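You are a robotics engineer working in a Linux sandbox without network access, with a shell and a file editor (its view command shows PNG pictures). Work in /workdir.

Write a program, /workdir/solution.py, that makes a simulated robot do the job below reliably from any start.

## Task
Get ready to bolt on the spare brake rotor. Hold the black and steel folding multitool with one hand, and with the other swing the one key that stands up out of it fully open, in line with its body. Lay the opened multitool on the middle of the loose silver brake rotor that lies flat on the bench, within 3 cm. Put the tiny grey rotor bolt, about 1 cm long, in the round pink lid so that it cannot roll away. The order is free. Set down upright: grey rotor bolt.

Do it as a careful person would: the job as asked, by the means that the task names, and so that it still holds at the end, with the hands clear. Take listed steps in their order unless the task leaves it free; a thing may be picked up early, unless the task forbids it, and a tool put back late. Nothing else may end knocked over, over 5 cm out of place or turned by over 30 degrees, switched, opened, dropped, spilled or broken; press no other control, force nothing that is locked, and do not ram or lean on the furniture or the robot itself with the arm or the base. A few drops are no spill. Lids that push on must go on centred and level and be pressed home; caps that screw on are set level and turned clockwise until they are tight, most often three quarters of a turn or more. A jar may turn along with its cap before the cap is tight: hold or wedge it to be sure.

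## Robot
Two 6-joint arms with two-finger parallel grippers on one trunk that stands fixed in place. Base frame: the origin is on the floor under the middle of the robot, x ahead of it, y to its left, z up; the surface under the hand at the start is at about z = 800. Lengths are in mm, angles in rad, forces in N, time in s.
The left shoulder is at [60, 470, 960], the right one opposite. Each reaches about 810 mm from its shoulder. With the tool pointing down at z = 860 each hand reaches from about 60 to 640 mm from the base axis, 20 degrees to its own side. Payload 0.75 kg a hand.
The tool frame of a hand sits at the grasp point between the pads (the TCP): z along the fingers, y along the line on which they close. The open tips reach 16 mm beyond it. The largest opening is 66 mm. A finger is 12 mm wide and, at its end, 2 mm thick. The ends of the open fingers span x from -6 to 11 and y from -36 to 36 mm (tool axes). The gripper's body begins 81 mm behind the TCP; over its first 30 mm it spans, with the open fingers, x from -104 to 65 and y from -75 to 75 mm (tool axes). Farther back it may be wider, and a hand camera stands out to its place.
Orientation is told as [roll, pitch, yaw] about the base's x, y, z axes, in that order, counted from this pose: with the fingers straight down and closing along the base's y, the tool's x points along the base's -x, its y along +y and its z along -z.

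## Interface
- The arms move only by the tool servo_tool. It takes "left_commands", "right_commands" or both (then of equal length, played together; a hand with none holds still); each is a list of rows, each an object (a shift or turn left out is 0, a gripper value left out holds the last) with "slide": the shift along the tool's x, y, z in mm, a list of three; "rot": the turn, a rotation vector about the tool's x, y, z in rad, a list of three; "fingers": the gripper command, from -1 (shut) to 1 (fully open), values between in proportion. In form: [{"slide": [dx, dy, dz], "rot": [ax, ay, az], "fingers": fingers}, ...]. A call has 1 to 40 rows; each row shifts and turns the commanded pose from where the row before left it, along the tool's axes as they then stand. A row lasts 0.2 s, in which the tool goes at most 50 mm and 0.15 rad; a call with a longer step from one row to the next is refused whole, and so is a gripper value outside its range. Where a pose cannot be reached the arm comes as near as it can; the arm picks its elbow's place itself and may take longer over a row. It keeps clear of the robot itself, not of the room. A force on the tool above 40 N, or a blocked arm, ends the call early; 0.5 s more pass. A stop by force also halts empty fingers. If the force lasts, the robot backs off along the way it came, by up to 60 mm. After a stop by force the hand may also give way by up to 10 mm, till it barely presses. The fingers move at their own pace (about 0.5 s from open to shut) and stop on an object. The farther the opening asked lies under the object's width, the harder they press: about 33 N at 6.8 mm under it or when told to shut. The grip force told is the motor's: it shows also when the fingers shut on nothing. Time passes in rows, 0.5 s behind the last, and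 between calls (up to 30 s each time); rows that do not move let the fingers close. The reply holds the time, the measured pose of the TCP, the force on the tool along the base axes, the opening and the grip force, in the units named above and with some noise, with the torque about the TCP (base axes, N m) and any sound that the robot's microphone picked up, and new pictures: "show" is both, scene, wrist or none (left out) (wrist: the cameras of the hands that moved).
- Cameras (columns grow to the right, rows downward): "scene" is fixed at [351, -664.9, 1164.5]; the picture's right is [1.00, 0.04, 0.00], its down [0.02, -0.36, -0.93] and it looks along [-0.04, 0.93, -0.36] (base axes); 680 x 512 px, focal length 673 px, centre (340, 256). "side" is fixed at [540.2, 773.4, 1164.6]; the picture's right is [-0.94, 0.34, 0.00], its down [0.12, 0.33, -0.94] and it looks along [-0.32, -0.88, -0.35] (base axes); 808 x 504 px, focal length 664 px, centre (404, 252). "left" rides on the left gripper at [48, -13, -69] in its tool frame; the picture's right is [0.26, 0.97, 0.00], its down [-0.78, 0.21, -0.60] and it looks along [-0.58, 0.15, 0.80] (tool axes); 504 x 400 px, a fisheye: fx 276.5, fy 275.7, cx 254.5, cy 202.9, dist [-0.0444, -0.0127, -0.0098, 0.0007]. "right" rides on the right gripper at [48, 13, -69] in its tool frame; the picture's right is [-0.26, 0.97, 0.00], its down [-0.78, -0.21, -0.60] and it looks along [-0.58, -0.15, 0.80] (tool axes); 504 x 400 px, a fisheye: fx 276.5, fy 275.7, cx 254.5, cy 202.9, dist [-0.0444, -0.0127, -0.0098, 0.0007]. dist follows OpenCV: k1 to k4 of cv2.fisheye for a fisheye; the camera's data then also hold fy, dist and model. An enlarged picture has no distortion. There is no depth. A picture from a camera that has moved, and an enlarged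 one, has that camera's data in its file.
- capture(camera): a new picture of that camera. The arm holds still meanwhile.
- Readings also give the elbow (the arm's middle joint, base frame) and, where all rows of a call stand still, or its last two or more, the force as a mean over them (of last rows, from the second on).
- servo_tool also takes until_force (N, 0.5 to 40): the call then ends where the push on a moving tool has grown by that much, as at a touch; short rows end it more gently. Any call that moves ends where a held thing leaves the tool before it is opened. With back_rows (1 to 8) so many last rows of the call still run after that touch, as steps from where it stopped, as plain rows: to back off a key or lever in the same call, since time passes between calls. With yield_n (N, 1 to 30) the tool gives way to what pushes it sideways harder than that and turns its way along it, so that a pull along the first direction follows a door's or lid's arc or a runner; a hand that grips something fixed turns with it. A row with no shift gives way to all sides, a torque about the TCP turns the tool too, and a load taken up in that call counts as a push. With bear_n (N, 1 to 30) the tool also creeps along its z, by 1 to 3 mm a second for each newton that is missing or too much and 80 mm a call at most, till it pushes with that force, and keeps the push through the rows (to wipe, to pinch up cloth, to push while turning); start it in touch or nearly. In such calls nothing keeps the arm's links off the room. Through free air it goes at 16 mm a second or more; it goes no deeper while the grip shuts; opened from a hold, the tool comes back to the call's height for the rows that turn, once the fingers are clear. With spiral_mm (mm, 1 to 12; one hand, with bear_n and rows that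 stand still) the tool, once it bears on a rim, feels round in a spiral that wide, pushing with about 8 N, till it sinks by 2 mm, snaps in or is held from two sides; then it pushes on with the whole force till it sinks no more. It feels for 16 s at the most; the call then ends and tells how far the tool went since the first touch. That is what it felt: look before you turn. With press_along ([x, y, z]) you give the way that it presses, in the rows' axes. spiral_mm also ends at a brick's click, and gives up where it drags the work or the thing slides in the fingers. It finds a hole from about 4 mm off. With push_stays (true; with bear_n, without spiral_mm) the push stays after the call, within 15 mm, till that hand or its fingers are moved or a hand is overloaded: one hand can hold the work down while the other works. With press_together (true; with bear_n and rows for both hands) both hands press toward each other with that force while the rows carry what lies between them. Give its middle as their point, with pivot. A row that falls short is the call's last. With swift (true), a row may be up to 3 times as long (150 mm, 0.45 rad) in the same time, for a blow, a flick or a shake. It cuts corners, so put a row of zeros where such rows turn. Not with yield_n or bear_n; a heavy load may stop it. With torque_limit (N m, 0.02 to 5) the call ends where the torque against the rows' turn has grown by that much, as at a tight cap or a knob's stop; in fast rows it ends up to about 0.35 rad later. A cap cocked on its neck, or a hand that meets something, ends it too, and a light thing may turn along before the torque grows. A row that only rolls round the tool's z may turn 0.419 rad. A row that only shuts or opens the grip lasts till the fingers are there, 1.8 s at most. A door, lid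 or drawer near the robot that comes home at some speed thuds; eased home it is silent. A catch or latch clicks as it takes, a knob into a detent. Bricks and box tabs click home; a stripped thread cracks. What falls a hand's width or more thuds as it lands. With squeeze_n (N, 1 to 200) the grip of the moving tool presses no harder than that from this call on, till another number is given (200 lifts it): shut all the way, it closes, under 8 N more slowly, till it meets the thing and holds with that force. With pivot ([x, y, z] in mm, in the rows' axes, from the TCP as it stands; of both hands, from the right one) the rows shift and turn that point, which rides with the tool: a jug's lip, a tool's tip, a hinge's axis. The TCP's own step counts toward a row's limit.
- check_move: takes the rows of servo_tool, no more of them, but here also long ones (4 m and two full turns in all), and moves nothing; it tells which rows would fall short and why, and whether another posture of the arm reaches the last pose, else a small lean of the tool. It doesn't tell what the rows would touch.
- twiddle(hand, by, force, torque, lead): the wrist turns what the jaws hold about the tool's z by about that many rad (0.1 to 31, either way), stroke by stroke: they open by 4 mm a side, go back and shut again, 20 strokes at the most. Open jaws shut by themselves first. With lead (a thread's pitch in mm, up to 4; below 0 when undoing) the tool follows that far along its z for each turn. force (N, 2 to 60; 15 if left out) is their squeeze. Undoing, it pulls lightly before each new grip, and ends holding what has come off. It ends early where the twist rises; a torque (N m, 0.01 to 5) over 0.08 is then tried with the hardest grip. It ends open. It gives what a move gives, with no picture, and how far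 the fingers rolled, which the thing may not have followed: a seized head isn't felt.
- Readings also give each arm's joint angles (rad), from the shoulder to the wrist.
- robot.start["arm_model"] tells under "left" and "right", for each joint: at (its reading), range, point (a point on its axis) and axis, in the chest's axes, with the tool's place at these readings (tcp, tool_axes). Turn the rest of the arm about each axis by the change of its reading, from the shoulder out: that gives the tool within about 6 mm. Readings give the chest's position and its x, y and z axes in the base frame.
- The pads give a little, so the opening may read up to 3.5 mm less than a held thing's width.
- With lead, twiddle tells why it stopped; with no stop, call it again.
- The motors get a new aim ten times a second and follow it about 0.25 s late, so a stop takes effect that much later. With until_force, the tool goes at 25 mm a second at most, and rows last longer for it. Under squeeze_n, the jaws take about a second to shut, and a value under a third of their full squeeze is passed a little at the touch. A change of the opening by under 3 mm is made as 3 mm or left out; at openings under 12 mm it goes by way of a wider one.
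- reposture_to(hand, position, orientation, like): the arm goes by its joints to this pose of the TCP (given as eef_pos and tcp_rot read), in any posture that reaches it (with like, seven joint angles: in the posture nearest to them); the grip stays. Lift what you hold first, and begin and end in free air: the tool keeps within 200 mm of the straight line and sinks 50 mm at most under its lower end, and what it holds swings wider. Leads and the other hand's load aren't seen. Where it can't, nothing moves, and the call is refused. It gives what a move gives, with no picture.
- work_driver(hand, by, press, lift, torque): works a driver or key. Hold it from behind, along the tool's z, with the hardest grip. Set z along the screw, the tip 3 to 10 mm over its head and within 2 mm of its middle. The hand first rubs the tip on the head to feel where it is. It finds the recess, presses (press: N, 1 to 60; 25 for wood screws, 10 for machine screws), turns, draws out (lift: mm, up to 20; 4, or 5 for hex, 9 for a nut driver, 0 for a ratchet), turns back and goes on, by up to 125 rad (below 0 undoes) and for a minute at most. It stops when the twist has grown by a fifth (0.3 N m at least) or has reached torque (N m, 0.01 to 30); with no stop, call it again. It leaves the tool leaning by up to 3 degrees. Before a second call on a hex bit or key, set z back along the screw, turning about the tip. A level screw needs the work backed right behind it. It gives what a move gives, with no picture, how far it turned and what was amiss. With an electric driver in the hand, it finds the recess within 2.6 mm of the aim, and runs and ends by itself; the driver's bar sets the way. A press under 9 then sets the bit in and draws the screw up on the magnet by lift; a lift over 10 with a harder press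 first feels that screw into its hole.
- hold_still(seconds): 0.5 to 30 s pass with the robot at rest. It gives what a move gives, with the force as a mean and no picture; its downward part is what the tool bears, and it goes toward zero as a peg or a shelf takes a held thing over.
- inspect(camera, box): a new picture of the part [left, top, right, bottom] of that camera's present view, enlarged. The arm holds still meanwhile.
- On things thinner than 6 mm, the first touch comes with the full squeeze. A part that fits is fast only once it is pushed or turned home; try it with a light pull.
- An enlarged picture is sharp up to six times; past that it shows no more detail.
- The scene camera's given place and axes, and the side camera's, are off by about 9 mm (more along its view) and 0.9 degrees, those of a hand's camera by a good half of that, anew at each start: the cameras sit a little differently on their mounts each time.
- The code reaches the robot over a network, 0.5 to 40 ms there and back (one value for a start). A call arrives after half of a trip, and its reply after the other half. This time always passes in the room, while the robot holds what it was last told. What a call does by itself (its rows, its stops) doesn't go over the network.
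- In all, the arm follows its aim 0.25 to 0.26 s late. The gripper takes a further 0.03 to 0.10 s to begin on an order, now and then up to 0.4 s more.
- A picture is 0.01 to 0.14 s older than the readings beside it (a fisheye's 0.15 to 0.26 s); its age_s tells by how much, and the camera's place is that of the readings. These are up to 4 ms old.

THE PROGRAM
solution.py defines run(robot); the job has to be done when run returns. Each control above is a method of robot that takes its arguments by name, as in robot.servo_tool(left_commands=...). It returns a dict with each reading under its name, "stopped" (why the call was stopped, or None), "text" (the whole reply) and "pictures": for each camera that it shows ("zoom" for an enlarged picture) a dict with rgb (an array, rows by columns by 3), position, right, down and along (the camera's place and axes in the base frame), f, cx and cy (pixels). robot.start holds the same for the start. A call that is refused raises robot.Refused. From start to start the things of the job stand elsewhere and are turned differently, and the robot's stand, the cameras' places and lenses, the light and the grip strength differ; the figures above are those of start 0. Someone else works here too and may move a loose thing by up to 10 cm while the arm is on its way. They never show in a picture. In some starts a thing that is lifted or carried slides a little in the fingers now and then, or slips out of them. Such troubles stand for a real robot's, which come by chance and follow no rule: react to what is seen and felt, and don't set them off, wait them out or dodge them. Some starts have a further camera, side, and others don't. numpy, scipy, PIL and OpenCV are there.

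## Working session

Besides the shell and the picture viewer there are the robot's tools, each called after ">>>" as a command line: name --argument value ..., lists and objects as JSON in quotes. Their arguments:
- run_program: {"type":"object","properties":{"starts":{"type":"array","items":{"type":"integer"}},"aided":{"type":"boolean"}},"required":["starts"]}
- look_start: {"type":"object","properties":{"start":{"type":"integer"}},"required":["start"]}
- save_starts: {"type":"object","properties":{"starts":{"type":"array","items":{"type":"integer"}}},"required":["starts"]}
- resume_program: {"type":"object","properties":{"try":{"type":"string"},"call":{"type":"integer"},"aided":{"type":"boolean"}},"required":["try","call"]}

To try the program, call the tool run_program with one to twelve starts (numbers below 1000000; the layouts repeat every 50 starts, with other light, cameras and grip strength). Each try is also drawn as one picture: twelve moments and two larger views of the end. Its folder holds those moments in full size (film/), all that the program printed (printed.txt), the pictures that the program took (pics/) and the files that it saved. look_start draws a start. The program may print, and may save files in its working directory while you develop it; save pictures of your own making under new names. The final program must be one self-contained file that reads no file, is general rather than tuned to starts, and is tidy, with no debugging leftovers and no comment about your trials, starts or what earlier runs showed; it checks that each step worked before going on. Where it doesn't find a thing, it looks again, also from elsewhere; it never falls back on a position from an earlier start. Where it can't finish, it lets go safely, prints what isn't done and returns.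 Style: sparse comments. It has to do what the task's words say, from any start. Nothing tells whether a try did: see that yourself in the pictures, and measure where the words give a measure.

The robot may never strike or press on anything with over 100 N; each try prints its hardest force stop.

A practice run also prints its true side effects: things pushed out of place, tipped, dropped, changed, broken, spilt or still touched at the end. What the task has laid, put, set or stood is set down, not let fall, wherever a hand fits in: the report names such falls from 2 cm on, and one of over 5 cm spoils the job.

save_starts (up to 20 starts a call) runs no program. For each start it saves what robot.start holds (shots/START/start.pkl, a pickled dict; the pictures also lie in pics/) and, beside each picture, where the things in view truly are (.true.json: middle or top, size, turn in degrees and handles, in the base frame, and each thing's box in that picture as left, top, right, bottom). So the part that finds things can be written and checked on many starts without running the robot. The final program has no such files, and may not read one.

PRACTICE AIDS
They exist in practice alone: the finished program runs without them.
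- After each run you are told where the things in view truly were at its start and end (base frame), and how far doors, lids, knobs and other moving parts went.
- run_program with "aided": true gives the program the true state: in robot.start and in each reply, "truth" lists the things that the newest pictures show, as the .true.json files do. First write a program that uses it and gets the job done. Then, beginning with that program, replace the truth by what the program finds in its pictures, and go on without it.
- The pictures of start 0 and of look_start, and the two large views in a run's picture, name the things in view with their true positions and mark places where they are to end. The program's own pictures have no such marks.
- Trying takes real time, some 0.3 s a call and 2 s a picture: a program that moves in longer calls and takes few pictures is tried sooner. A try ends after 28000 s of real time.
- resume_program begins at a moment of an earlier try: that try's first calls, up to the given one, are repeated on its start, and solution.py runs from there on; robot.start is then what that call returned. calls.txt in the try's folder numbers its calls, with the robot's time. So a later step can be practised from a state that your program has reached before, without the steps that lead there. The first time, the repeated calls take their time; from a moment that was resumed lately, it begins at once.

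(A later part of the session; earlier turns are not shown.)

```bash
cd /workdir && cat build.sh && wc -l src/*.py && awk 'length>120 {print FILENAME": "FNR": "length}' src/[a-d]_*.py
```

```text
#!/bin/bash
cd /workdir/src; cat $(for n in "$@"; do echo $n.py; done) > ../solution.py; python3 -m py_compile ../solution.py
   82 src/a_geom.py
  288 src/b_view.py
  289 src/c_arm.py
    1 src/cheat.py
  589 src/d_job.py
   21 src/e1.py
   21 src/e10.py
   27 src/e11.py
   24 src/e12.py
   23 src/e2.py
   27 src/e3.py
   21 src/e4.py
   26 src/e5.py
   24 src/e6.py
   12 src/e7.py
   96 src/e8.py
   22 src/e9.py
    1 src/nobolt.py
   85 src/x_arm.py
   44 src/x_base.py
   18 src/x_kin.py
  139 src/z_spy.py
   37 src/z_stress.py
 1917 total
src/b_view.py: 134: 128
src/b_view.py: 135: 137
src/b_view.py: 141: 129
src/b_view.py: 230: 126
src/c_arm.py: 19: 124
src/c_arm.py: 20: 128
src/c_arm.py: 196: 134
src/c_arm.py: 218: 125
src/d_job.py: 33: 123
src/d_job.py: 45: 128
src/d_job.py: 74: 131
src/d_job.py: 408: 126
src/d_job.py: 416: 121
src/d_job.py: 421: 123
src/d_job.py: 527: 127
src/d_job.py: 528: 127
src/d_job.py: 575: 121
```

```bash
cd /workdir && cat src/a_geom.py src/b_view.py
```

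```text
"""Stands the rotor bolt in the pink lid, opens the multitool's key with both hands and lays the multitool on the rotor.

Things are found by fitting their shapes to the pictures. Lengths are in mm, angles in rad, forces in N.
"""
import cv2
import numpy as np
from scipy.spatial.transform import Rotation

BENCH = 800.0
UP = np.array([0.0, 0.0, 1.0])
TOOL_DOWN = np.diag([-1.0, 1.0, -1.0])
rad = np.radians
norm = np.linalg.norm


def turn(vector):
    return cv2.Rodrigues(np.asarray(vector, float))[0]


def turn_of(matrix):
    return Rotation.from_matrix(matrix).as_rotvec()


def unit(vector):
    return np.asarray(vector, float) / norm(vector)


def wrap(angle):
    return (angle + np.pi) % (2 * np.pi) - np.pi


def strongest(pairs):
    return max(pairs, key=lambda pair: pair[1])


def cheapest(options):
    return min(options, key=lambda option: option[0])


def heading(angle):
    return np.array([np.cos(angle), np.sin(angle), 0.0])


def bearing(vector):
    return np.arctan2(vector[1], vector[0])


class Pose:
    def __init__(self, p=(0, 0, 0), R=np.eye(3)):
        self.p, self.R = np.array(p, float), np.array(R, float)

    def __call__(self, points):
        return np.asarray(points, float) @ self.R.T + self.p

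    def __matmul__(self, other):
        return Pose(self(other.p), self.R @ other.R)

    def inverse(self):
        return Pose(-self.R.T @ self.p, self.R.T)

    def moved(self, shift):
        return Pose(self.p + shift, self.R)

    @property
    def yaw(self):
        return bearing(self.R[:, 0])

    @property
    def tilt(self):
        return np.arccos(np.clip(self.R[2, 2], -1, 1))


def on_bench(point):
    return np.array([point[0], point[1], BENCH])


def apart(a, b):
    return norm(np.subtract(a, b)[..., :2], axis=-1)


def flat(p, yaw=0.0):
    return Pose(p, turn(UP * yaw))


# ---------------------------------------------------------------- pictures

class View:
    """A picture with its camera."""

    def __init__(self, data, camera=None):
        self.rgb = data["rgb"]
        self.h, self.w = self.rgb.shape[:2]
        self.camera = camera or Pose(data["position"], np.transpose([data["right"], data["down"], data["along"]]))
        self.f = np.array([data["f"], data.get("fy", data["f"])], float)
        self.centre = np.array([data["cx"], data["cy"]], float) - 0.5
        self.dist = data["dist"] if data.get("model") == "fisheye" else None
        r, g, b = np.moveaxis(np.log(self.rgb.astype(np.float32) + 8), -1, 0)
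        self.tones = np.dstack([(r + g + b) / 3, b - r, r + b - 2 * g])  # light, grey, pink
        self.smooth = cv2.GaussianBlur(self.tones, (0, 0), 0.8)

    @property
    def eye(self):
        return self.camera.p

    def project(self, points):
        c = (np.asarray(points, float) - self.eye) @ self.camera.R
        if self.dist is None:
            return self.centre + self.f * c[..., :2] / np.maximum(c[..., 2:], 1.0)
        r = np.maximum(norm(c[..., :2], axis=-1, keepdims=True), 1e-9)
        angle = np.minimum(np.arctan2(r, c[..., 2:]), 1.3)
        bent = angle * (1 + sum(k * angle ** (2 * i + 2) for i, k in enumerate(self.dist)))
        return self.centre + self.f * c[..., :2] * bent / r

    def ray(self, pixel):
        d = (np.asarray(pixel, float) - self.centre) / self.f
        if self.dist is not None:
            d = cv2.fisheye.undistortPoints(d.reshape(1, 1, 2), np.eye(3), np.array(self.dist, float)).ravel()
        return self.camera.R @ unit(np.append(d, 1.0))

    def inside(self, pixels, margin=2):
        u, v = pixels[..., 0], pixels[..., 1]
        ok = (u > margin) & (v > margin) & (u < self.w - 1 - margin) & (v < self.h - 1 - margin)
        if self.dist is not None:
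            ok &= norm((pixels - self.centre) / self.f, axis=-1) < 0.9
        return ok

    def scale(self, point):
        """Pixels for a millimetre at that point."""
        d = np.asarray(point, float) - self.eye
        return self.f[0] / (norm(d) if self.dist is not None else max(d @ self.camera.R[:, 2], 1.0))


def sample(image, pixels, mode=cv2.INTER_LINEAR):
    pixels = np.asarray(pixels, np.float32)
    grid = pixels.reshape(len(pixels), -1, 2)
    out = cv2.remap(image, grid, None, mode, borderMode=cv2.BORDER_REPLICATE)
    return out.reshape(pixels.shape[:-1] + image.shape[2:])


# ---------------------------------------------------------------- shapes, as lists of convex parts

WOOD, BLACK, STEEL, SILVER, PINK, GREY, LID_FLOOR, HIDDEN = range(8)
# Against the wood. The lid's floor stands out less from steel than its pink would say, since steel mirrors it.
TONES = np.array([[0, 0, 0], [-0.8, 0.55, 0.1], [0.3, 0.45, 0.05], [0, 0.55, 0.1], [-0.2, 0.15, 1.1],
                  [-0.3, 0.35, 0.08], [0.33, 0.25, 0.43], [0, 0, 0]], np.float32)
TONE_WEIGHT = np.array([1.0, 2.5, 1.5], np.float32)


def ring(centre, axis, radius, n=20):
    axis = unit(axis)
    u = unit(np.cross(axis, UP if abs(axis[2]) < 0.9 else [1.0, 0, 0]))
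    a = np.linspace(0, 2 * np.pi, n, endpoint=False)[:, None]
    return np.asarray(centre, float) + radius * (np.cos(a) * u + np.sin(a) * np.cross(axis, u))


def rod(a, b, radius, n=20):
    axis = np.subtract(b, a)
    return np.vstack([ring(a, axis, radius, n), ring(b, axis, radius, n)])


def block(xs, ys, zs):
    return np.array([[x, y, z] for x in xs for y in ys for z in zs], float)


# The multitool's frame: x toward the hinge of the standing key, z up, origin in the middle of the body.
HINGE = np.array([31.0, 8.1, 0.0])
KEY_LENGTH = 50.0


def key_way(angle):
    return np.array([-np.cos(angle), 0.0, np.sin(angle)])


def multitool_parts():
    parts = []
    for side in (-1, 1):
        ys = (side * 16.6, side * 19.5)
        parts += [(block((x, x + 13.5), ys, (-5.8, 5.8)), BLACK) for x in np.arange(-27, 27, 13.5)]
        for x in (-31, 31):
            parts.append((rod([x, ys[0], 0], [x, ys[1], 0], 7.0), BLACK))
            parts.append((rod([x, ys[1], 0], [x, side * 20.9, 0], 4.2), STEEL))
    for slot, radius in enumerate((1.65, 2.2, 2.25, 2.75, None, 1.35)):
        y, x = 5.4 * slot - 13.5, -31 if slot % 2 else 31
        parts.append((rod([x, y - 2.3, 0], [x, y + 2.3, 0], 5.9), STEEL))
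        parts.append((rod([-x, y - 2.5, 0], [-x, y + 2.5, 0], 4.0), BLACK))
        if radius:
            ends = np.sign(x) * np.linspace(25, -18, 4)
            parts += [(rod([a, y, 0], [b, y, 0], radius, 8), STEEL) for a, b in zip(ends, ends[1:])]
    return parts


BOLT_FOOT, BOLT_LYING = 8.6, 4.3  # the height of its head's middle
BOLT_HEAD = ((-1.4, 3.6), (-0.8, 4.3), (0.0, 4.5), (1.0, 4.2), (1.8, 3.5), (2.3, 2.6))


class Thing:
    """rests: how it may lie on the bench. cell: the grain of a search. freedom: the error that a search leaves.
    wobble: the error of its tilt as a picture tells it.
    bulk: what the hands keep off, as rings of (middle, inner radius, outer radius, height)."""

    def __init__(self, name, parts, rests, cell, freedom, wobble, bulk):
        self.name, self.parts, self.rests, self.cell = name, parts, rests, cell
        self.freedom, self.wobble, self.bulk = freedom, wobble, bulk
        self.corners = np.vstack([points for points, _ in parts])
        self.radius = norm(self.corners, axis=1).max()


LID = Thing("pink lid", [(rod(0 * UP, 12 * UP, 97.5, 72), PINK)], [Pose()], 3.0, [20, 20, 12, .08, .08, .001], 0.025,
            [(0 * UP, 86, 98, 12)])
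ROTOR = Thing("brake rotor", [(rod(0 * UP, 2 * UP, 80, 72), SILVER), (ring(2.0 * UP, UP, 62.6, 48), WOOD),
                              (ring(2.1 * UP, UP, 30, 32), SILVER), (ring(2.2 * UP, UP, 17), WOOD)],
              [Pose()], 2.5, [20, 20, 12, .08, .08, .001], 0.01, [(0 * UP, 0, 80, 2)])
MULTITOOL = Thing("multitool", multitool_parts(), [flat(7 * UP, yaw) for yaw in rad(np.arange(0, 180, 10))], 1.3,
                  [6, 6, 6, .05, .05, .1], 0.03, [([x, 0, 0], 0, 26, 14) for x in (-20, 20)] + [(HINGE, 0, 20, 55)])
BOLT = Thing("bolt", [(rod(-BOLT_FOOT * UP, -UP, 2.3), GREY),
                      (np.vstack([ring(z * UP, UP, r, 24) for z, r in BOLT_HEAD]), GREY), (ring(2.4 * UP, UP, 1.8, 12), BLACK)],
             [Pose(BOLT_FOOT * UP)] + [flat(BOLT_LYING * UP, yaw) @ Pose(R=turn([0, rad(74), 0])) for yaw in rad(np.arange(0, 360, 30))],
             0.6, [3, 3, 3, .1, .1, .4], None, [(0 * UP, 0, 15, 16)])


def finger_parts(width, start, end, stuff):
    """A stretch of both fingers in the hand's frame, whose origin lies midway between their ends."""
    finger = np.vstack([block((-4.85 - 0.364 * d, 4.85 + 0.171 * d), (0.102 * d, 1.7 + 0.514 * d), (-d,)) for d in (start, end)])
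    return [((finger + [0, width / 2 - 0.2, 0]) * [1, side, 1], stuff) for side in (-1, 1)]


def placed(parts, pose):
    return [(pose(points), stuff) for points, stuff in parts]


def paint(parts, eye, project, shape):
    """Index of the nearest part at each pixel (-1: none), and each part's outline."""
    index = np.full(shape, -1, np.int16)
    hulls = {}
    for i in np.argsort([-norm(points.mean(0) - eye) for points, _ in parts]):
        pixels = np.clip(project(parts[i][0]), -3000, 3000)
        hulls[i] = cv2.convexHull(pixels.astype(np.float32), returnPoints=False).ravel()
        cv2.fillConvexPoly(index, np.round(pixels[hulls[i]] * 8).astype(np.int32), int(i), shift=3)
    return index, hulls


def edges(view, parts, ground=WOOD, spacing=3.0):
    """Visible borders between unlike stuffs: points in space, outward normals in the picture, tone steps."""
    index, hulls = paint(parts, view.eye, view.project, (view.h, view.w))
    stuffs = np.array([stuff for _, stuff in parts] + [ground])
    points, ahead, owner = [], [], []
    for i, hull in hulls.items():
        loop = parts[i][0][np.append(hull, hull[0])]
        run = np.append(0, np.cumsum(norm(np.diff(view.project(loop), axis=0), axis=1)))
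        if stuffs[i] == HIDDEN or not spacing < run[-1] < 20000:
            continue
        at = np.arange(spacing / 2, run[-1], spacing)
        points.append(np.stack([np.interp(at, run, c) for c in loop.T], -1))
        ahead.append(np.stack([np.interp(at + 0.2, run, c) for c in loop.T], -1))
        owner.append(np.full(len(at), i))
    if not points:
        return np.zeros((0, 3)), np.zeros((0, 2)), np.zeros((0, 3))
    points, owner = np.vstack(points), np.concatenate(owner)
    pixels = view.project(points)
    along = view.project(np.vstack(ahead)) - pixels
    normals = along[:, ::-1] * [1, -1] / np.maximum(norm(along, axis=1, keepdims=True), 1e-9)
    inner = sample(index, pixels - normals, cv2.INTER_NEAREST)
    outer = stuffs[sample(index, pixels + 2.5 * normals, cv2.INTER_NEAREST)]
    keep = view.inside(pixels, 4) & (inner == owner) & (outer != stuffs[owner]) & (outer != HIDDEN)
    return points[keep], normals[keep], (TONES[outer] - TONES[stuffs[owner]])[keep]


def match_edges(view, points, normals, steps, reach):
    """Offset of the best fitting tone step along each normal, and its strength (1: as expected)."""
    offsets = np.arange(-reach - 2, reach + 3)
    profile = sample(view.smooth, view.project(points)[:, None] + offsets[:, None] * normals[:, None])
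    weights = steps * TONE_WEIGHT ** 2
    profile = np.einsum("nkc,nc->nk", profile, weights / np.sum(weights * steps, 1, keepdims=True))
    rise = profile[:, 2:] - profile[:, :-2]
    favour = np.exp(-0.5 * (offsets[2:-2] / (0.8 * reach)) ** 2)
    best = np.argmax(np.minimum(rise[:, 1:-1], 0.8) * favour + 0.01 * rise[:, 1:-1], 1) + 1
    a, b, c = (rise[np.arange(len(best)), best + k] for k in (-1, 0, 1))
    fine = np.clip(0.5 * (c - a) / np.maximum(2 * b - a - c, 1e-3), -1, 1)
    return offsets[best + 1] + fine, 2 * b


def fit(view, parts, pose, freedom, slack, hidden=(), ground=WOOD):
    """Moves the shape onto the picture's edges. freedom: expected error of x, y, z and of three turns;
    slack: that error in pixels. Returns the pose and the share of its edges that were found."""
    first, freedom, share = pose, np.array(freedom, float), 0.0
    for reach in np.geomspace(np.clip(slack, 4, 30), 1.8, 7).round().astype(int):
        points, normals, steps = edges(view, placed(parts, pose) + list(hidden), ground)
        if len(points) < 12:
            return pose, 0.0
        offset, strength = match_edges(view, points, normals, steps, reach)
        arm, pixels = points - pose.p, view.project(points)
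        moves = [*np.eye(3), *(np.cross(axis, arm) for axis in np.eye(3))]
        slope = np.stack([np.sum((view.project(points + 0.01 * m) - pixels) * normals, 1) for m in moves], 1) * 100
        gone = np.append(pose.p - first.p, turn_of(pose.R @ first.R.T))
        step = np.zeros(6)
        for spread in (reach, reach / 2, reach / 3, reach / 4):
            miss = offset - slope @ step
            weight = np.clip(strength, 0, 1) / (1 + (miss / max(spread, 0.7)) ** 2) ** 2 / max(reach, 3)
            step = np.linalg.solve(slope.T @ (slope * weight[:, None]) + np.diag(freedom ** -2.0),
                                   slope.T @ (offset * weight) - gone / freedom ** 2)
        pose = Pose(pose.p + step[:3], turn(step[3:]) @ pose.R)
        share = np.mean((np.abs(offset - slope @ step) < 1.5) & (strength > 0.3))
    return pose, share


def search(view, parts, rests, centre, radius, cell, hidden=(), count=1, ground=WOOD):
    """Likely poses of a shape within radius of centre, as (score, pose). rests: the ways in which it may lie."""
    shapes = [placed(parts, rest.moved(centre)) for rest in rests]
    level = np.vstack([points for points, _ in shapes[0]])[:, 2].mean()

    def from_above(points):
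        return (view.eye + (points - view.eye) * (level - view.eye[2]) / (points[:, 2:] - view.eye[2]) - centre)[:, :2] / cell

    outlines = [from_above(np.vstack([points for points, _ in shape])) for shape in shapes]
    rim = np.ceil(np.abs(np.vstack(outlines)).max(0)).astype(int) + 5
    span = rim + int(radius / cell)
    xs, ys = np.meshgrid(*(centre[k] + cell * np.arange(-span[k], span[k] + 1) for k in (0, 1)))
    pixels = view.project(np.dstack([xs, ys, np.full(xs.shape, level)]))
    seen = view.inside(pixels)
    if hidden:
        seen &= sample(paint(hidden, view.eye, view.project, (view.h, view.w))[0], pixels, cv2.INTER_NEAREST) < 0
    if seen.sum() < 50:
        return []
    image = sample(cv2.GaussianBlur(view.tones, (0, 0), max(0.3, 0.3 * cell * view.scale(centre))), pixels)
    image = np.where(seen[..., None], image - np.median(image[seen], 0), 0).astype(np.float32)
    image = cv2.GaussianBlur(image * TONE_WEIGHT, (0, 0), 1.0)
    tones = TONES[[stuff for _, stuff in parts] + [ground]] * TONE_WEIGHT
    scores = []
    for shape, outline in zip(shapes, outlines):
        low, high = np.floor(outline.min(0)).astype(int) - 4, np.ceil(outline.max(0)).astype(int) + 4
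        index, _ = paint(shape, view.eye, lambda points: from_above(points) - low, (high - low + 1)[::-1])
        pattern = cv2.GaussianBlur(tones[index], (0, 0), 1.0)
        (left, top), (right, bottom) = rim + low, 2 * span - rim + high + 1
        area = image[top:bottom, left:right]
        gain = cv2.matchTemplate(area, pattern, cv2.TM_CCOEFF) / np.sum((pattern - pattern.mean((0, 1))) ** 2)
        scores.append(np.clip(gain / 0.7, 0, 1) * cv2.matchTemplate(area, pattern, cv2.TM_CCOEFF_NORMED))
    best, turned = np.max(scores, 0), np.argmax(scores, 0)
    found = []
    for _ in range(count):
        row, column = np.unravel_index(np.argmax(best), best.shape)
        shift = cell * (np.array([column, row]) - int(radius / cell))
        found.append((best[row, column], rests[turned[row, column]].moved(centre + np.append(shift, 0))))
        cv2.circle(best, (int(column), int(row)), int(rim.min()), 0, -1)
    return found


def levelled(pose):
    """The correction of the world that lays this pose flat on the bench."""
    lean = turn(np.cross(pose.R[:, 2], UP))
    return Pose(on_bench(pose.p) - lean @ pose.p, lean)


def key_angle(view, body):
    """How far the key is open, and how clearly its two flanks show."""
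    angles = rad(np.arange(45, 188, 1.0))
    ways = np.array([key_way(angle) for angle in angles])[:, None]
    along = np.append(np.arange(12, KEY_LENGTH, 2.0), KEY_LENGTH + np.arange(3, 10, 2.0))
    axis = body(HINGE + along[:, None] * ways)
    across = np.cross(ways @ body.R.T, axis - view.eye)
    across /= norm(across, axis=-1, keepdims=True)
    offsets = np.arange(-3.6, 3.7, 0.4)
    pixels = view.project(axis[:, :, None] + offsets[:, None] * across[:, :, None])
    profile = sample(view.smooth, pixels) * TONE_WEIGHT
    steps = norm(profile[:, :, 2:] - profile[:, :, :-2], axis=-1) * view.inside(pixels[:, :, 1:-1])
    flanks = np.minimum(np.minimum(steps[..., 1:6].max(-1), steps[..., -6:-1].max(-1)), 0.4) / 0.4
    core = profile[:, :, 6:13].mean(2) - np.median(view.smooth, (0, 1)) * TONE_WEIGHT
    flanks *= np.clip((core[..., 0] + core[..., 1] + 0.6) / 0.8, 0, 1)  # steel, not a dark groove in the wood
    score = flanks[:, along < KEY_LENGTH].mean(1) - 0.4 * flanks[:, along > KEY_LENGTH].mean(1)
    score = np.convolve(score, [0.25, 0.5, 0.25], "same")
    return angles[np.argmax(score)], score.max()
```

```bash
cd /workdir && cat src/c_arm.py
```

```text
# ---------------------------------------------------------------- arms

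class Trouble(Exception):
    """A step did not work."""


TOOL_ON_ARM = turn([0, np.pi / 2, 0])
TIPS = Pose([4.0, 0.0, 16.0])
WIDE = 66.0
PAD = 6.0  # half a finger's width
CRUISE = BENCH + 90
FINE = (1.3, 0.5, 1.0)
# How far each joint trails its aim, going down and going up, at mid reach, and the change of that for each mm more.
JOINT_LAG = np.array([[-2, 0, -17, -4, -4, -4], [2, 44, -1, 4, 4, 4]]) / 1e3
JOINT_LAG_SLOPE = np.array([[0, 15, -25, 0, 0, 0], [0, 85, -15, 0, 0, 0]]) / 1e6
JOINT_STIFFNESS = np.array([250.0, 300.0, 300.0, 60.0, 60.0, 60.0]) * 1000
HOUSING = np.vstack([block((55,), (-25, 25), (-78,)), block((64,), (-25, 25), (-100,)), block((-25, 25), (-75, 75), (-85,)),
                     block((-65,), (-25, 25), (-102,)), block((-105,), (-25, 25), (-118,)), block((-117,), (-25, 25), (-138,))])


def hand_axes(yaw, tilt=0.0):
    """Fingers down, then leant by tilt toward the heading yaw, which is the side away from the hand's camera."""
    return turn(UP * yaw) @ TOOL_DOWN @ turn([0, -tilt, 0])


def backed(hand, distance):
    return hand.moved(-distance * hand.R[:, 2])


class Arm:
    """Moves the hand's frame, making up for the joints' friction and for the error of the readings."""

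    def __init__(self, robot, name, landmark):
        self.robot, self.name, self.landmark = robot, name, landmark
        model = robot.start["arm_model"][name]
        shoulder, elbow, wrist, tcp = np.array([*(model["point"][k] for k in (1, 3, 5)), model["tcp"]])
        self.shoulder = shoulder + robot.start["chest position"]
        self.links = norm(elbow - shoulder), norm(wrist - elbow), norm(tcp - wrist)
        self.errors = np.zeros(12)  # of the six joints' readings, the camera's three angles and the hand's place
        self.doubt = np.diag(np.append(rad([1, 1, 1.3, 2, 2, 2, 0.5, 0.5, 0.5]), [0, 0, 1]) ** 2)
        self.lags = JOINT_LAG.copy()
        self.read(robot.start)
        self.lens = View(robot.start["pictures"][name])
        self.mount = self.hand.inverse() @ self.lens.camera
        self.aligned = False
        self.load = self.held = self.other = None
        self.sync()

    def sync(self):
        """Rows are only steps. This names a pose outright, so that the robot's aim is known."""
        aim = self.tcp_at(self.q + self.lags_at(self.q).mean(0))
        angles = Rotation.from_matrix(aim.R @ TOOL_DOWN).as_euler("xyz")
        try:
            reply = self.robot.reposture_to(hand=self.name, position=aim.p.tolist(), orientation=angles.tolist(),
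                                            like=self.posture)
        except self.robot.Refused:
            self.aim = self.tcp
        else:
            self.read(reply)
            self.aim = self.tcp if reply["stopped"] else aim

    def read(self, reply):
        axes = Rotation.from_euler("xyz", reply[self.name + "_tcp_rot"]).as_matrix() @ TOOL_DOWN
        self.tcp = Pose(reply[self.name + "_eef_pos"], axes)
        self.q, self.posture = self.joints(self.tcp), list(reply[self.name + "_joint angles"])
        self.width = reply[self.name + "_gripper_width"]

    def hand_with(self, errors):
        return (self.tcp_at(self.q + errors[:6]) @ TIPS).moved(errors[9:])

    def camera_with(self, errors):
        return self.hand_with(errors) @ Pose(R=turn(errors[6:9])) @ self.mount

    @property
    def hand(self):
        return self.hand_with(self.errors)

    @property
    def camera(self):
        return self.camera_with(self.errors)

    def azimuth(self, point):
        return bearing(point - self.shoulder)

    def joints(self, tcp):
        upper, fore, hand = self.links
        span = tcp.p - hand * tcp.R[:, 2] - self.shoulder
        reach = np.clip(norm(span), 50, upper + fore - 4)
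        swing = bearing(span)
        lift = np.arcsin(span[2] / norm(span)) + np.arccos((upper ** 2 + reach ** 2 - fore ** 2) / (2 * upper * reach))
        elbow = np.arccos((reach ** 2 - upper ** 2 - fore ** 2) / (2 * upper * fore))
        w = (turn(UP * swing) @ turn([0, elbow - lift, 0])).T @ tcp.R @ TOOL_ON_ARM.T
        wrist = np.arctan2(w[1, 0], -w[2, 0]), np.arccos(np.clip(w[0, 0], -1, 1)), np.arctan2(w[0, 1], w[0, 2])
        return np.array([swing, lift, elbow, *wrist])

    def tcp_at(self, q):
        upper, fore, hand = self.links
        a = turn(UP * q[0]) @ turn([0, -q[1], 0])
        b = a @ turn([0, q[2], 0])
        axes = b @ turn([q[3], 0, 0]) @ turn([0, q[4], 0]) @ turn([q[5], 0, 0]) @ TOOL_ON_ARM
        return Pose(self.shoulder + upper * a[:, 0] + fore * b[:, 0] + hand * axes[:, 2], axes)

    def lags_at(self, q):
        reach = self.links[0] * np.cos(q[1]) + self.links[1] * np.cos(q[2] - q[1])
        return self.lags + (reach - 450) * JOINT_LAG_SLOPE

    def tcp_for(self, hand):
        return hand.moved(-self.errors[9:]) @ TIPS.inverse()

    def slopes(self, q):
        """How the tool shifts with each joint."""
        return np.array([self.tcp_at(q + step).p - self.tcp_at(q - step).p for step in np.eye(6) / 2000]) * 1000

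    def miss(self, q):
        """The turns of the three large joints that would bring the tool to where q puts it."""
        return np.append(np.linalg.solve(self.slopes(q)[:3].T, self.tcp_at(q).p - self.tcp.p), np.zeros(3))

    def strain(self, hand):
        """0 for an easy pose, 1 at the edge of what the arm can hold well."""
        tcp = self.tcp_for(hand)
        reach = norm(tcp.p - self.links[2] * tcp.R[:, 2] - self.shoulder)
        twist, pitch, roll = np.abs(self.joints(tcp) - self.errors[:6])[3:]
        return max(0, (reach - 520) / 70, (240 - reach) / 80, (twist - 1.1) / 0.5, (0.6 - pitch) / 0.35,
                   (pitch - 1.6) / 0.2, (roll - 2.6) / 0.3)

    def send(self, aims, opening=None):
        rows = []
        for aim, width in zip(aims, np.broadcast_to(opening, len(aims))):
            step = self.aim.inverse() @ aim
            spin = turn_of(step.R)
            n = int(max(norm(step.p) / 49, norm(spin) / 0.148)) + 1
            fingers = {} if width is None else {"fingers": float(np.clip(2 * width / WIDE - 1, -1, 1))}
            rows += [{"slide": (turn(-spin * k / n) @ step.p / n).tolist(), "rot": (spin / n).tolist(), **fingers}
                     for k in range(n)]
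            self.aim = aim
        for i in range(0, len(rows), 40):
            reply = self.robot.servo_tool(**{self.name + "_commands": rows[i:i + 40]})
            self.read(reply)
            self.other.read(reply)
            if reply["stopped"]:
                self.aim, self.other.aim = self.tcp, self.other.tcp
                raise Trouble(f"the {self.name} arm {reply['stopped']}")
            if "out of reach" in reply["text"]:
                self.aim = self.tcp
                raise Trouble(f"the {self.name} arm fell short")

    def follow(self, hands, opening=None, push=None, trim=False):
        """Each joint's aim leads it by the lag that its friction causes. Moves without a push teach these lags."""
        q, lead, aims = self.q, np.zeros(6), []
        for hand in hands:
            before, q = q, self.joints(self.tcp_for(hand)) - self.errors[:6]
            if q[4] < min(0.15, self.q[4] - 0.02):
                raise Trouble(f"the {self.name} wrist would lock")
            low, high = self.lags_at(q)
            lead = np.clip(lead + (60 * self.miss(q) if trim else 20 * (q - before)) / (high - low), -1, 1)
            rest = q + (low + high) / 2 + (0 if push is None else self.slopes(q) @ push / JOINT_STIFFNESS)
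            aims.append(self.tcp_at(rest + lead * (high - low) / 2))
        self.send(aims + [aims[-1], self.tcp_at(rest)], opening)
        if push is None:
            self.lags += 0.5 * np.array([lead == -1, lead == 1]) * np.clip(self.miss(q), -0.012, 0.012)
            self.lags[1] = np.maximum(self.lags[1], self.lags[0] + 0.4 * (JOINT_LAG[1] - JOINT_LAG[0]))

    def path(self, start, goal, speed=30.0):
        """The fingers' ends go straight while the wrist's joints turn evenly, so that the wrist never locks."""
        a, b = (self.joints(hand @ TIPS.inverse()) for hand in (start, goal))
        n = int(1.4 * max(norm(goal.p - start.p) / speed, np.abs(b - a).max() / 0.14)) + 2
        hands = []
        for share in (1 - np.cos(np.pi * np.arange(1, n) / n)) / 2:
            q, point = a + share * (b - a), start.p + share * (goal.p - start.p)
            for _ in range(3):
                slopes = self.slopes(q)[:3]
                q[:3] += np.linalg.solve(slopes @ slopes.T + 900 * np.eye(3), slopes @ (point - self.tcp_at(q)(TIPS.p)))
            hands.append(Pose(point, self.tcp_at(q).R))
        return hands + [goal]

    def go(self, goal, speed=30.0, opening=None, within=6.0):
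        """within: the error allowed along the hand's x, y and z."""
        self.follow(self.path(self.hand, goal, speed), opening)
        for _ in range(12):
            error = (goal.p - self.hand.p) @ goal.R
            off = np.abs(error) > within
            if not off.any():
                return
            if off[0] or off[2] or abs(error[1]) > 2.5:
                self.follow([goal], trim=True)
            else:
                self.send([self.aim.moved(error[1] * self.aim.R[:, 1])] * 2)
        if norm(goal.p - self.hand.p) > 3 * np.max(within):
            raise Trouble(f"the {self.name} hand does not get to its place")

    def short_of(self, hand, distance):
        """That far back along the fingers, and swung as far toward upright as the arm needs."""
        upright = np.cross(hand.R[:, 2], -UP)
        poses = [backed(Pose(hand.p, turn(share * upright) @ hand.R), distance) for share in np.linspace(0, min(distance / 80, 1), 6)]
        return min(poses, key=lambda pose: max(self.strain(pose), 0.9))

    def travel(self, goal, opening=WIDE):
        """Goes there clear of all that stands on the bench, leaving and arriving along the fingers."""
        def high(hand):
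            return self.short_of(hand, max(0, CRUISE - hand.p[2]) / -hand.R[2, 2])

        if self.hand.p[2] < CRUISE - 10:
            self.go(high(self.hand), within=12)
        self.go(high(goal), opening=opening)
        if goal.p[2] < CRUISE:
            self.go(goal, 20, within=3)

    def park(self):
        goal = Pose([280, 0.87 * self.shoulder[1], BENCH + 200], hand_axes(0))
        if norm(goal.p - self.hand.p) > 20:
            self.travel(goal)

    def facing(self, point, distance, tilt, aside=0.0):
        """An easy pose that points at the point from that far, leant and turned aside about so much."""
        poses = [backed(Pose(point, hand_axes(self.azimuth(point) + share * aside, lean)), distance)
                 for lean in sorted(np.arange(0.05, 0.95, 0.05), key=lambda lean: abs(lean - tilt)) for share in (1, 0.6, 0)]
        return min(poses, key=lambda pose: max(self.strain(pose), 0.5))

    def grip(self, *openings):
        self.send([self.aim] * len(openings), openings)

    def relax(self):
        self.follow([self.hand], push=0 * UP)

    def touch_down(self, goal):
        """Lowers the hand at goal till it rests on something. The higher that is, the harder it makes sure."""
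        self.go(goal.moved(6 * UP), 6, within=1.5)
        for depth in np.arange(-3, 14, 1.5):
            before = self.hand.p[2]
            self.follow([goal.moved(-depth * UP)], push=0 * UP)
            above = self.hand.p[2] - goal.p[2]
            stays = abs(before - self.hand.p[2]) < 0.6 and depth + min(above, 1.5) > 3.2
            if stays or (self.load and depth > 2 and depth + above > 4.5):
                return
        raise Trouble(f"the {self.name} hand finds nothing to rest on")

    def fingers(self):
        return placed(finger_parts(self.width - 1, -1, 62, HIDDEN), self.hand)

    def look(self, point, radius):
        """A picture from the hand's camera, enlarged as far as the radius round the point allows."""
        lens = self.lens
        lens.camera = self.camera
        half = max(1.05 * lens.scale(point) * radius, 30)
        if half > 125:
            return View(self.robot.capture(camera=self.name)["pictures"][self.name], lens.camera)
        middle = np.clip(lens.project(point), half, [lens.w - half, lens.h - half])
        box = [int(x) for x in (*(middle - half), *(middle + half))]
        return View(self.robot.inspect(camera=self.name, box=box)["pictures"]["zoom"], lens.camera)

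    def find_own_tips(self, poses):
        """Corrects the camera's place on the hand, by looking at the fingers from these poses till they show well."""
        found = []
        for pose in poses:
            self.travel(pose)
            view = self.look(self.hand.p, self.width / 2 + 12)
            parts = finger_parts(self.width, 0, 24, BLACK) + finger_parts(self.width, 22, 60, HIDDEN)
            for shift in (0 * UP, *block((-5, 5), (-5, 5), (-7, 7))):
                tips, share = fit(view, parts, self.hand @ Pose(shift), [8, 8, 8, .012, .012, .012], 30)
                found.append((tips.inverse() @ view.camera, share))
            mount, share = strongest(found)
            if share > 0.78:
                break
        if share < 0.5:
            raise Trouble(f"the {self.name} camera does not make out its fingers")
        self.mount = mount

    def learn(self, seen, height, wobble):
        """A Kalman step on the arm's errors, from a thing that lies level at that height, seen so by the camera."""
        def miss(errors):
            pose = self.camera_with(errors) @ seen
            return np.append(pose.R[:2, 2], pose.p[2] - height)

        self.doubt[11, 11] += 1.0
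        now = miss(self.errors)
        slope = np.transpose([miss(self.errors + step) - now for step in np.eye(12) / 1e4]) * 1e4
        noise = np.array([wobble, wobble, norm(seen.p) / 200])
        weight = np.linalg.inv(slope @ self.doubt @ slope.T + np.diag(noise ** 2))
        if now @ weight @ now < 25:
            gain = self.doubt @ slope.T @ weight
            self.errors -= gain @ now
            self.doubt -= gain @ slope @ self.doubt

    def feel_floor(self, goal, height):
        """Learns how high the hand is, by a light touch of the open fingers on a surface at that height."""
        self.touch_down(goal)
        self.errors[11] += height - self.hand(block((-PAD, PAD), (-self.width / 2, self.width / 2), (0,)))[:, 2].min()
```

```bash
cd /workdir && sed -n 1,300p src/d_job.py
```

```text
# ---------------------------------------------------------------- finding things

class Bench:
    """Knows where the things were last seen, and looks for them."""

    def __init__(self, robot):
        self.known, self.leads, self.key_seen, self.troubles = {}, {}, False, 0
        self.survey(View(robot.start["pictures"]["scene"]))

    def survey(self, view):
        tiles = [on_bench([x, y]) for x in (300, 440, 580) for y in np.arange(-420, 430, 140)]
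        tiles = [tile for tile in tiles if view.inside(view.project(tile), -60)]
        for thing in (LID, ROTOR, MULTITOOL, BOLT):
            rests = thing.rests[:1] if thing is BOLT else thing.rests
            found = [f for tile in tiles for f in search(view, thing.parts, rests, tile, 75, 1.7 * thing.cell, count=2)]
            poses = []
            for score, pose in sorted(found, key=lambda f: -f[0]):
                if score > 0.2 and all(apart(pose.p, other.p) > max(thing.radius, 50) for other in poses):
                    poses.append(pose)
            if poses and thing is LID:
                pose, share = fit(view, LID.parts, poses[0], [50, 50, 30, .03, .03, .001], 16)
                if share > 0.5:
                    view.camera, poses[0] = levelled(pose) @ view.camera, levelled(pose) @ pose
            self.leads[thing] = [pose.p for pose in poses[1:5]]
            if poses:
                self.known[thing] = poses[0]

    def floor(self, thing, point):
        """What the thing lies on at that point, and the height of that."""
        for under, stuff in ((LID, LID_FLOOR), (ROTOR, WOOD)):
            if thing in (BOLT, MULTITOOL) and under in self.known and apart(point, self.known[under].p) < under.radius - 4:
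                return stuff, BENCH + 2
        return WOOD, BENCH

    def spot(self, arm, thing, guess, radius, last=None):
        """The thing's pose, if the arm's camera now shows it within radius of guess. last: how it lay just before."""
        ground, height = self.floor(thing, guess)
        centre, hidden = np.append(guess[:2], height), arm.fingers() + self.load_parts(arm)
        wide = arm.look(centre, thing.radius + radius)
        cell = max(thing.cell, min(2 * thing.cell, 0.8 / wide.scale(centre)))
        lifts = [0] if thing is BOLT else [0, -4, 4] if arm.aligned else [0, -7, 7, -14, 14]
        found = [(score, rest, lift) for lift in lifts
                 for score, rest in search(wide, thing.parts, thing.rests, centre + lift * UP, radius, cell, hidden, 4, ground)]
        if last and thing is BOLT:
            same = search(wide, thing.parts, [last.moved(-centre)], centre, min(radius, 12), cell, hidden, 1, ground)
            found += [(score + 0.3, rest, 0) for score, rest in same]
        for score, rest, lift in sorted(found, key=lambda f: -f[0])[:4]:
            if score < (0.25 if thing is BOLT else 0.15):
                break
            if thing is BOLT and radius > 50:  # too small in this picture to tell how it lies
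                if self.spot(arm, thing, rest.p, 4):
                    return self.known[thing]
                continue
            view = arm.look(rest.p, thing.radius + 8) if radius > thing.radius / 2 else wide
            slack = view.scale(rest.p) * (cell + 0.05 * thing.radius + 0.5)
            pose, share = self.settle(view, thing, rest, slack, hidden, ground)
            if share > {BOLT: max(1.05 - score, 0.3), MULTITOOL: 0.45}.get(thing, 0.55):
                self.known[thing] = self.laid(arm, thing, view.camera.inverse() @ pose, rest.moved(-lift * UP))
                return self.known[thing]

    def settle(self, view, thing, rest, slack, hidden, ground):
        """The best fit near rest. The multitool looks much the same from both ends; its keys tell which is which."""
        if thing is not MULTITOOL:
            return fit(view, thing.parts, rest, thing.freedom, slack, hidden, ground)
        fits = [fit(view, thing.parts, rest @ flat([0, aside, 0], yaw), thing.freedom, slack, hidden)
                for aside in (0, -4.5, 4.5) for yaw in (0, -0.07, 0.07)]
        fits.sort(key=lambda found: -found[1])
        ends = [fit(view, thing.parts, pose @ flat(0 * UP, end), thing.freedom, 6, hidden)
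                for pose, _ in fits[:3] for end in (0, np.pi)]
        last = self.known.get(thing, rest)
        trust = 0.06 if self.key_seen and apart(last.p, rest.p) < 30 else 0
        return max(ends, key=lambda found: found[1] + 0.2 * key_angle(view, found[0])[1] + trust * np.cos(found[0].yaw - last.yaw))

    def laid(self, arm, thing, seen, rest):
        """The pose that the camera sees, put along its ray onto the bench."""
        if thing.wobble and not arm.load:
            arm.learn(seen, rest.p[2], thing.wobble)
        pose, eye = arm.camera @ seen, arm.camera.p
        yaw = bearing(pose.R[:, 2]) - rest.yaw if rest.tilt > 1 else pose.yaw - rest.yaw
        if unit(eye - pose.p)[2] > 0.3:  # a flatter ray tells the distance worse than the thing's size does
            pose.p = eye + (pose.p - eye) * (rest.p[2] - eye[2]) / (pose.p[2] - eye[2])
        return Pose(np.append(pose.p[:2], rest.p[2]), turn(yaw * UP) @ rest.R)

    def track(self, arm):
        """Where the arm's load is, if a close look shows it well. A long thing may have swung round the grip."""
        thing, pose = arm.load, arm.hand @ arm.held
        view = arm.look(pose.p, thing.radius + 8)
        swings = [0, 0.12, -0.12, 0.26, -0.26] if thing is MULTITOOL else [0]
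        guesses = [arm.hand @ Pose(R=turn([0, swing, 0])) @ arm.held for swing in swings]
        slack, ground = 2.5 * view.scale(pose.p), self.floor(thing, pose.p)[0]
        seen, share = strongest(fit(view, thing.parts, guess, [2, 2, 2, .1, .1, .1], slack, arm.fingers(), ground)
                                for guess in guesses)
        if thing is BOLT:  # too small to tell its distance
            seen.p = view.eye + unit(seen.p - view.eye) * norm(pose.p - view.eye)
        return seen if share > 0.45 else pose

    def load_parts(self, arm):
        if not arm.load:
            return []
        return [((arm.hand @ arm.held)(arm.load.corners), HIDDEN)]

    def view_point(self, arm, thing, point):
        """Where to look at it from; each trouble turns this another way."""
        return arm.facing(on_bench(point), 190, 0.15 if thing is BOLT else 0.5, 0.5 * np.sin(2 * self.troubles))

    def find(self, arm, thing):
        """Looks where the thing was last seen, then at its other likely places, then all over the bench."""
        last = [self.known[thing].p] if thing in self.known else []
        grid = [on_bench([x, y]) for y in np.arange(-360, 361, 144) for x in (330, 490, 640)]
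        grid.sort(key=lambda point: apart(point, (last or [arm.shoulder])[0]))
        for guess in last + self.leads.pop(thing, []) + grid:
            view_point = self.view_point(arm, thing, guess)
            if arm.strain(view_point) < 1:
                arm.travel(view_point)
                pose = self.spot(arm, thing, guess, 35) or self.spot(arm, thing, guess, 115)
                if pose:
                    return pose
        raise Trouble(f"the {thing.name} is not to be found")

    def follow_up(self, arm, thing, radius=12):
        pose = self.spot(arm, thing, self.known[thing].p, radius, self.known[thing])
        if not pose:
            raise Trouble(f"the {thing.name} is no longer where it was")
        return pose

    def key(self, arm):
        """How far the multitool's key is open, and how clearly the arm's camera now shows that."""
        body = self.follow_up(arm, MULTITOOL, 30)
        angle, clarity = key_angle(arm.look(body(HINGE / 2), 72), body)
        self.key_seen = clarity > 0.55
        return angle, clarity

    def align(self, arm):
        """Learns how the hand truly stands, from several views of a round thing."""
        thing = arm.landmark
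        point = self.known[thing].p if thing in self.known else on_bench([400, arm.shoulder[1] / 2])
        arm.find_own_tips([arm.facing(point, 190, tilt, aside) for aside, tilt in ((0, 0.5), (-0.8, 0.1), (0.8, 0.1))])
        point = self.find(arm, thing).p
        for aside, tilt in ((-1.0, 0.6), (0, 0.75), (1.0, 0.6)):
            arm.travel(arm.facing(point, 165, tilt, aside))
            point = self.follow_up(arm, thing, 35).p
        arm.aligned = True
        if arm.other.aligned:
            self.agree(arm, arm.other.landmark)

    def agree(self, arm, thing):
        """Makes this arm put things where the other one, which saw that thing last, puts them."""
        before = self.known[thing]
        shift = before.p - self.find(arm, thing).p
        if norm(shift) < 35:
            arm.errors[9:] += shift
            self.known.update({thing: before, arm.landmark: self.known[arm.landmark].moved(shift)})

    def gap(self, points, skip=(), solid=False):
        """The least distance of these points from the things on the bench and from the robot's own plate."""
        gaps = [np.maximum(points[:, 0] - 195, points[:, 2] - BENCH - 48)]
        for thing, pose in self.known.items():
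            for middle, inner, outer, height in () if thing in skip else thing.bulk:
                away = apart(points, pose(middle))
                gaps.append(np.maximum(away - outer if solid else np.maximum(away - outer, inner - away),
                                       points[:, 2] - BENCH - height))
        return np.min(gaps)

    def crowding(self, hand, opening, skip=(), load=np.zeros((0, 3))):
        """0 with 15 mm of room round the hand and the points of its load, 1 with 3 mm."""
        fingers = np.vstack([points for d in range(0, 73, 18) for points, _ in finger_parts(opening, d, d + 9, BLACK)])
        housing = hand(HOUSING)
        gap = min(self.gap(hand(fingers), skip), self.gap(np.vstack([housing, load]), skip, solid=True),
                  housing[:, 2].min() - BENCH - 4)
        return max(0, (15 - gap) / 12)

    def cost(self, arm, hand, *surroundings):
        """Under 1 for a pose that the arm holds well and that keeps the hand and its load clear."""
        return max(arm.strain(hand), self.crowding(hand, *surroundings))


# ---------------------------------------------------------------- the job

ROUNDS = 12
GIVE = 3.0  # of the pads
HOLD_TILT = rad(43)
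CROSS, FORK = 40.0, 18.0  # the openings for the key's first and last stretch


def body_grip(body, along=-22.0, yaw=0.0, tilt=HOLD_TILT):
    return Pose(body([along, 0, -2.5]), hand_axes(body.yaw + yaw, tilt))


def key_cross(body, angle, gap=0.0):
    """The flat of one finger across the upright key, that far behind it."""
    axes = turn([0, rad(8), 0]) @ hand_axes(np.pi / 2, rad(48))
    behind = gap + 1 + 9 * abs(np.sin(angle - rad(92)))
    return body @ Pose(HINGE + 41 * key_way(angle), axes) @ Pose([0, behind - CROSS / 2, 12])


def key_fork(body, angle, gap=0.0):
    """The end of one finger on the leaning key, square to its way and that far behind it."""
    lean, way = np.interp(angle, rad([100, 180]), rad([3, 16])), key_way(angle + np.pi / 2)
    axes = turn(rad(27) * way) @ turn([0, lean, 0]) @ hand_axes(np.pi / 2)
    return body @ Pose(HINGE + 39 * key_way(angle) - (2.2 + gap) * way, axes) @ Pose([-0.7, -FORK / 2, 0])


def bolt_grip(bolt, yaw, tilt, clearance=1.0):
    """The head between the fingers' ends, toward their lower corners, which stay that far over the floor."""
    lean = np.sin(tilt)
    height = BOLT_FOOT if bolt.tilt < 1 else BOLT_LYING
    depth = (height - clearance + 4 * lean ** 2 - PAD * abs(lean)) / np.cos(tilt)
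    return Pose(bolt.p, hand_axes(yaw, tilt)) @ Pose([-4 * lean, 0, depth if clearance == 0 else min(depth, 4.5)])


class Job:
    def __init__(self, robot):
        self.left, self.right = Arm(robot, "left", ROTOR), Arm(robot, "right", LID)
        self.left.other, self.right.other = self.right, self.left
        self.bench = Bench(robot)
        self.faults = (Trouble, robot.Refused)
        self.strokes = 0

    def use(self, arm):
        """Clears the bench for this arm."""
        arm.other.park()
        if not arm.aligned:
            self.bench.align(arm)
        return arm

    def close_in(self, arm, thing, grip_for, opening, stages):
        """Brings the open fingers near the thing, looking again at each stage."""
        arm.travel(arm.short_of(grip_for(self.bench.known[thing]), stages[0]), opening)
        pose = self.bench.follow_up(arm, thing, 30)
        for distance in stages[1:]:
            arm.go(arm.short_of(grip_for(pose), distance), 12, within=2.5)
            pose = self.bench.follow_up(arm, thing, 8)
        return pose

    def take(self, arm, thing, pose, least, most):
        held = arm.hand.inverse() @ pose
        arm.grip(*np.linspace(arm.width, most, 4)[1:], (least + most) / 2, least, 0, 0)
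        if not least - GIVE < arm.width < most:
            raise Trouble(f"the fingers did not get the {thing.name}")
        if thing is MULTITOOL:  # its flat sides turn to the pads
            held = Pose(R=turn(np.cross(held.R[:, 1], [0, np.sign(held.R[1, 1]), 0]))) @ held
        arm.load, arm.held = thing, Pose(held.p * [1, 0, 1], held.R)

    def check_hold(self, arm):
        """Sees how the load now sits in the fingers."""
        thing = arm.load
        if arm.width < 2:
            raise Trouble(f"the {thing.name} slipped out")
        pose = self.bench.track(arm)
        change = (arm.hand @ arm.held).inverse() @ pose
        if norm(change.p) > 3.5 or norm(turn_of(change.R)[:2 if thing is BOLT else 3]) > 2 * (thing.wobble or 0.09):
            arm.held = arm.hand.inverse() @ pose

    def carry(self, arm, goal):
        """Takes the load, low over the bench and round what stands there, to above the hand's goal."""
        def raised(hand):
            return hand.moved((BENCH + 21 - (hand @ arm.held)(arm.load.corners)[:, 2].min()) * UP)

        def route(aside, rise):
            bow = aside * np.cross(UP, end.p - start.p) / max(apart(end.p, start.p), 1) + rise * UP
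            return [raised(hand).moved(np.sin(np.pi * (k + 1) / len(hands)) * bow) for k, hand in enumerate(hands)]

        def cost(aside, rise):
            poses = route(aside, rise)
            crowding = max(self.bench.crowding(hand, arm.width, [arm.load], (hand @ arm.held)(arm.load.corners[::9]))
                           for hand in poses)
            return max(0.7, *map(arm.strain, poses)) + crowding + abs(aside) / 1000 + rise / 100

        start, end = raised(arm.hand), raised(goal)
        if norm(start.p - arm.hand.p) > 6:
            arm.go(start, 6, within=4)
        hands = arm.path(start, end, 20)
        bows = [(aside, rise) for aside in (0, 40, -40, 80, -80, 120, -120) for rise in (0, 10)]
        arm.follow(route(*min(bows, key=lambda bow: cost(*bow))))
        self.check_hold(arm)

    def put_down(self, arm, goal):
        arm.touch_down(goal)
        self.release(arm)

    def release(self, arm):
        if arm.load:
            self.bench.known[arm.load] = arm.hand @ arm.held
        arm.load = None
        arm.grip(*(arm.width + np.minimum([4, 8, 16, 16], 16 if arm.width < 25 else 10)))

    def recover(self):
        """Sets down whatever is held and gets both hands clear."""
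        for arm in (self.right, self.left):
            for step in (self.lower_load, self.release, Arm.park, Arm.sync):
                try:
                    step(arm)
                except self.faults:
                    pass

    def lower_load(self, arm):
        if arm.load and arm.width > 2:
            pose = arm.hand @ arm.held
```

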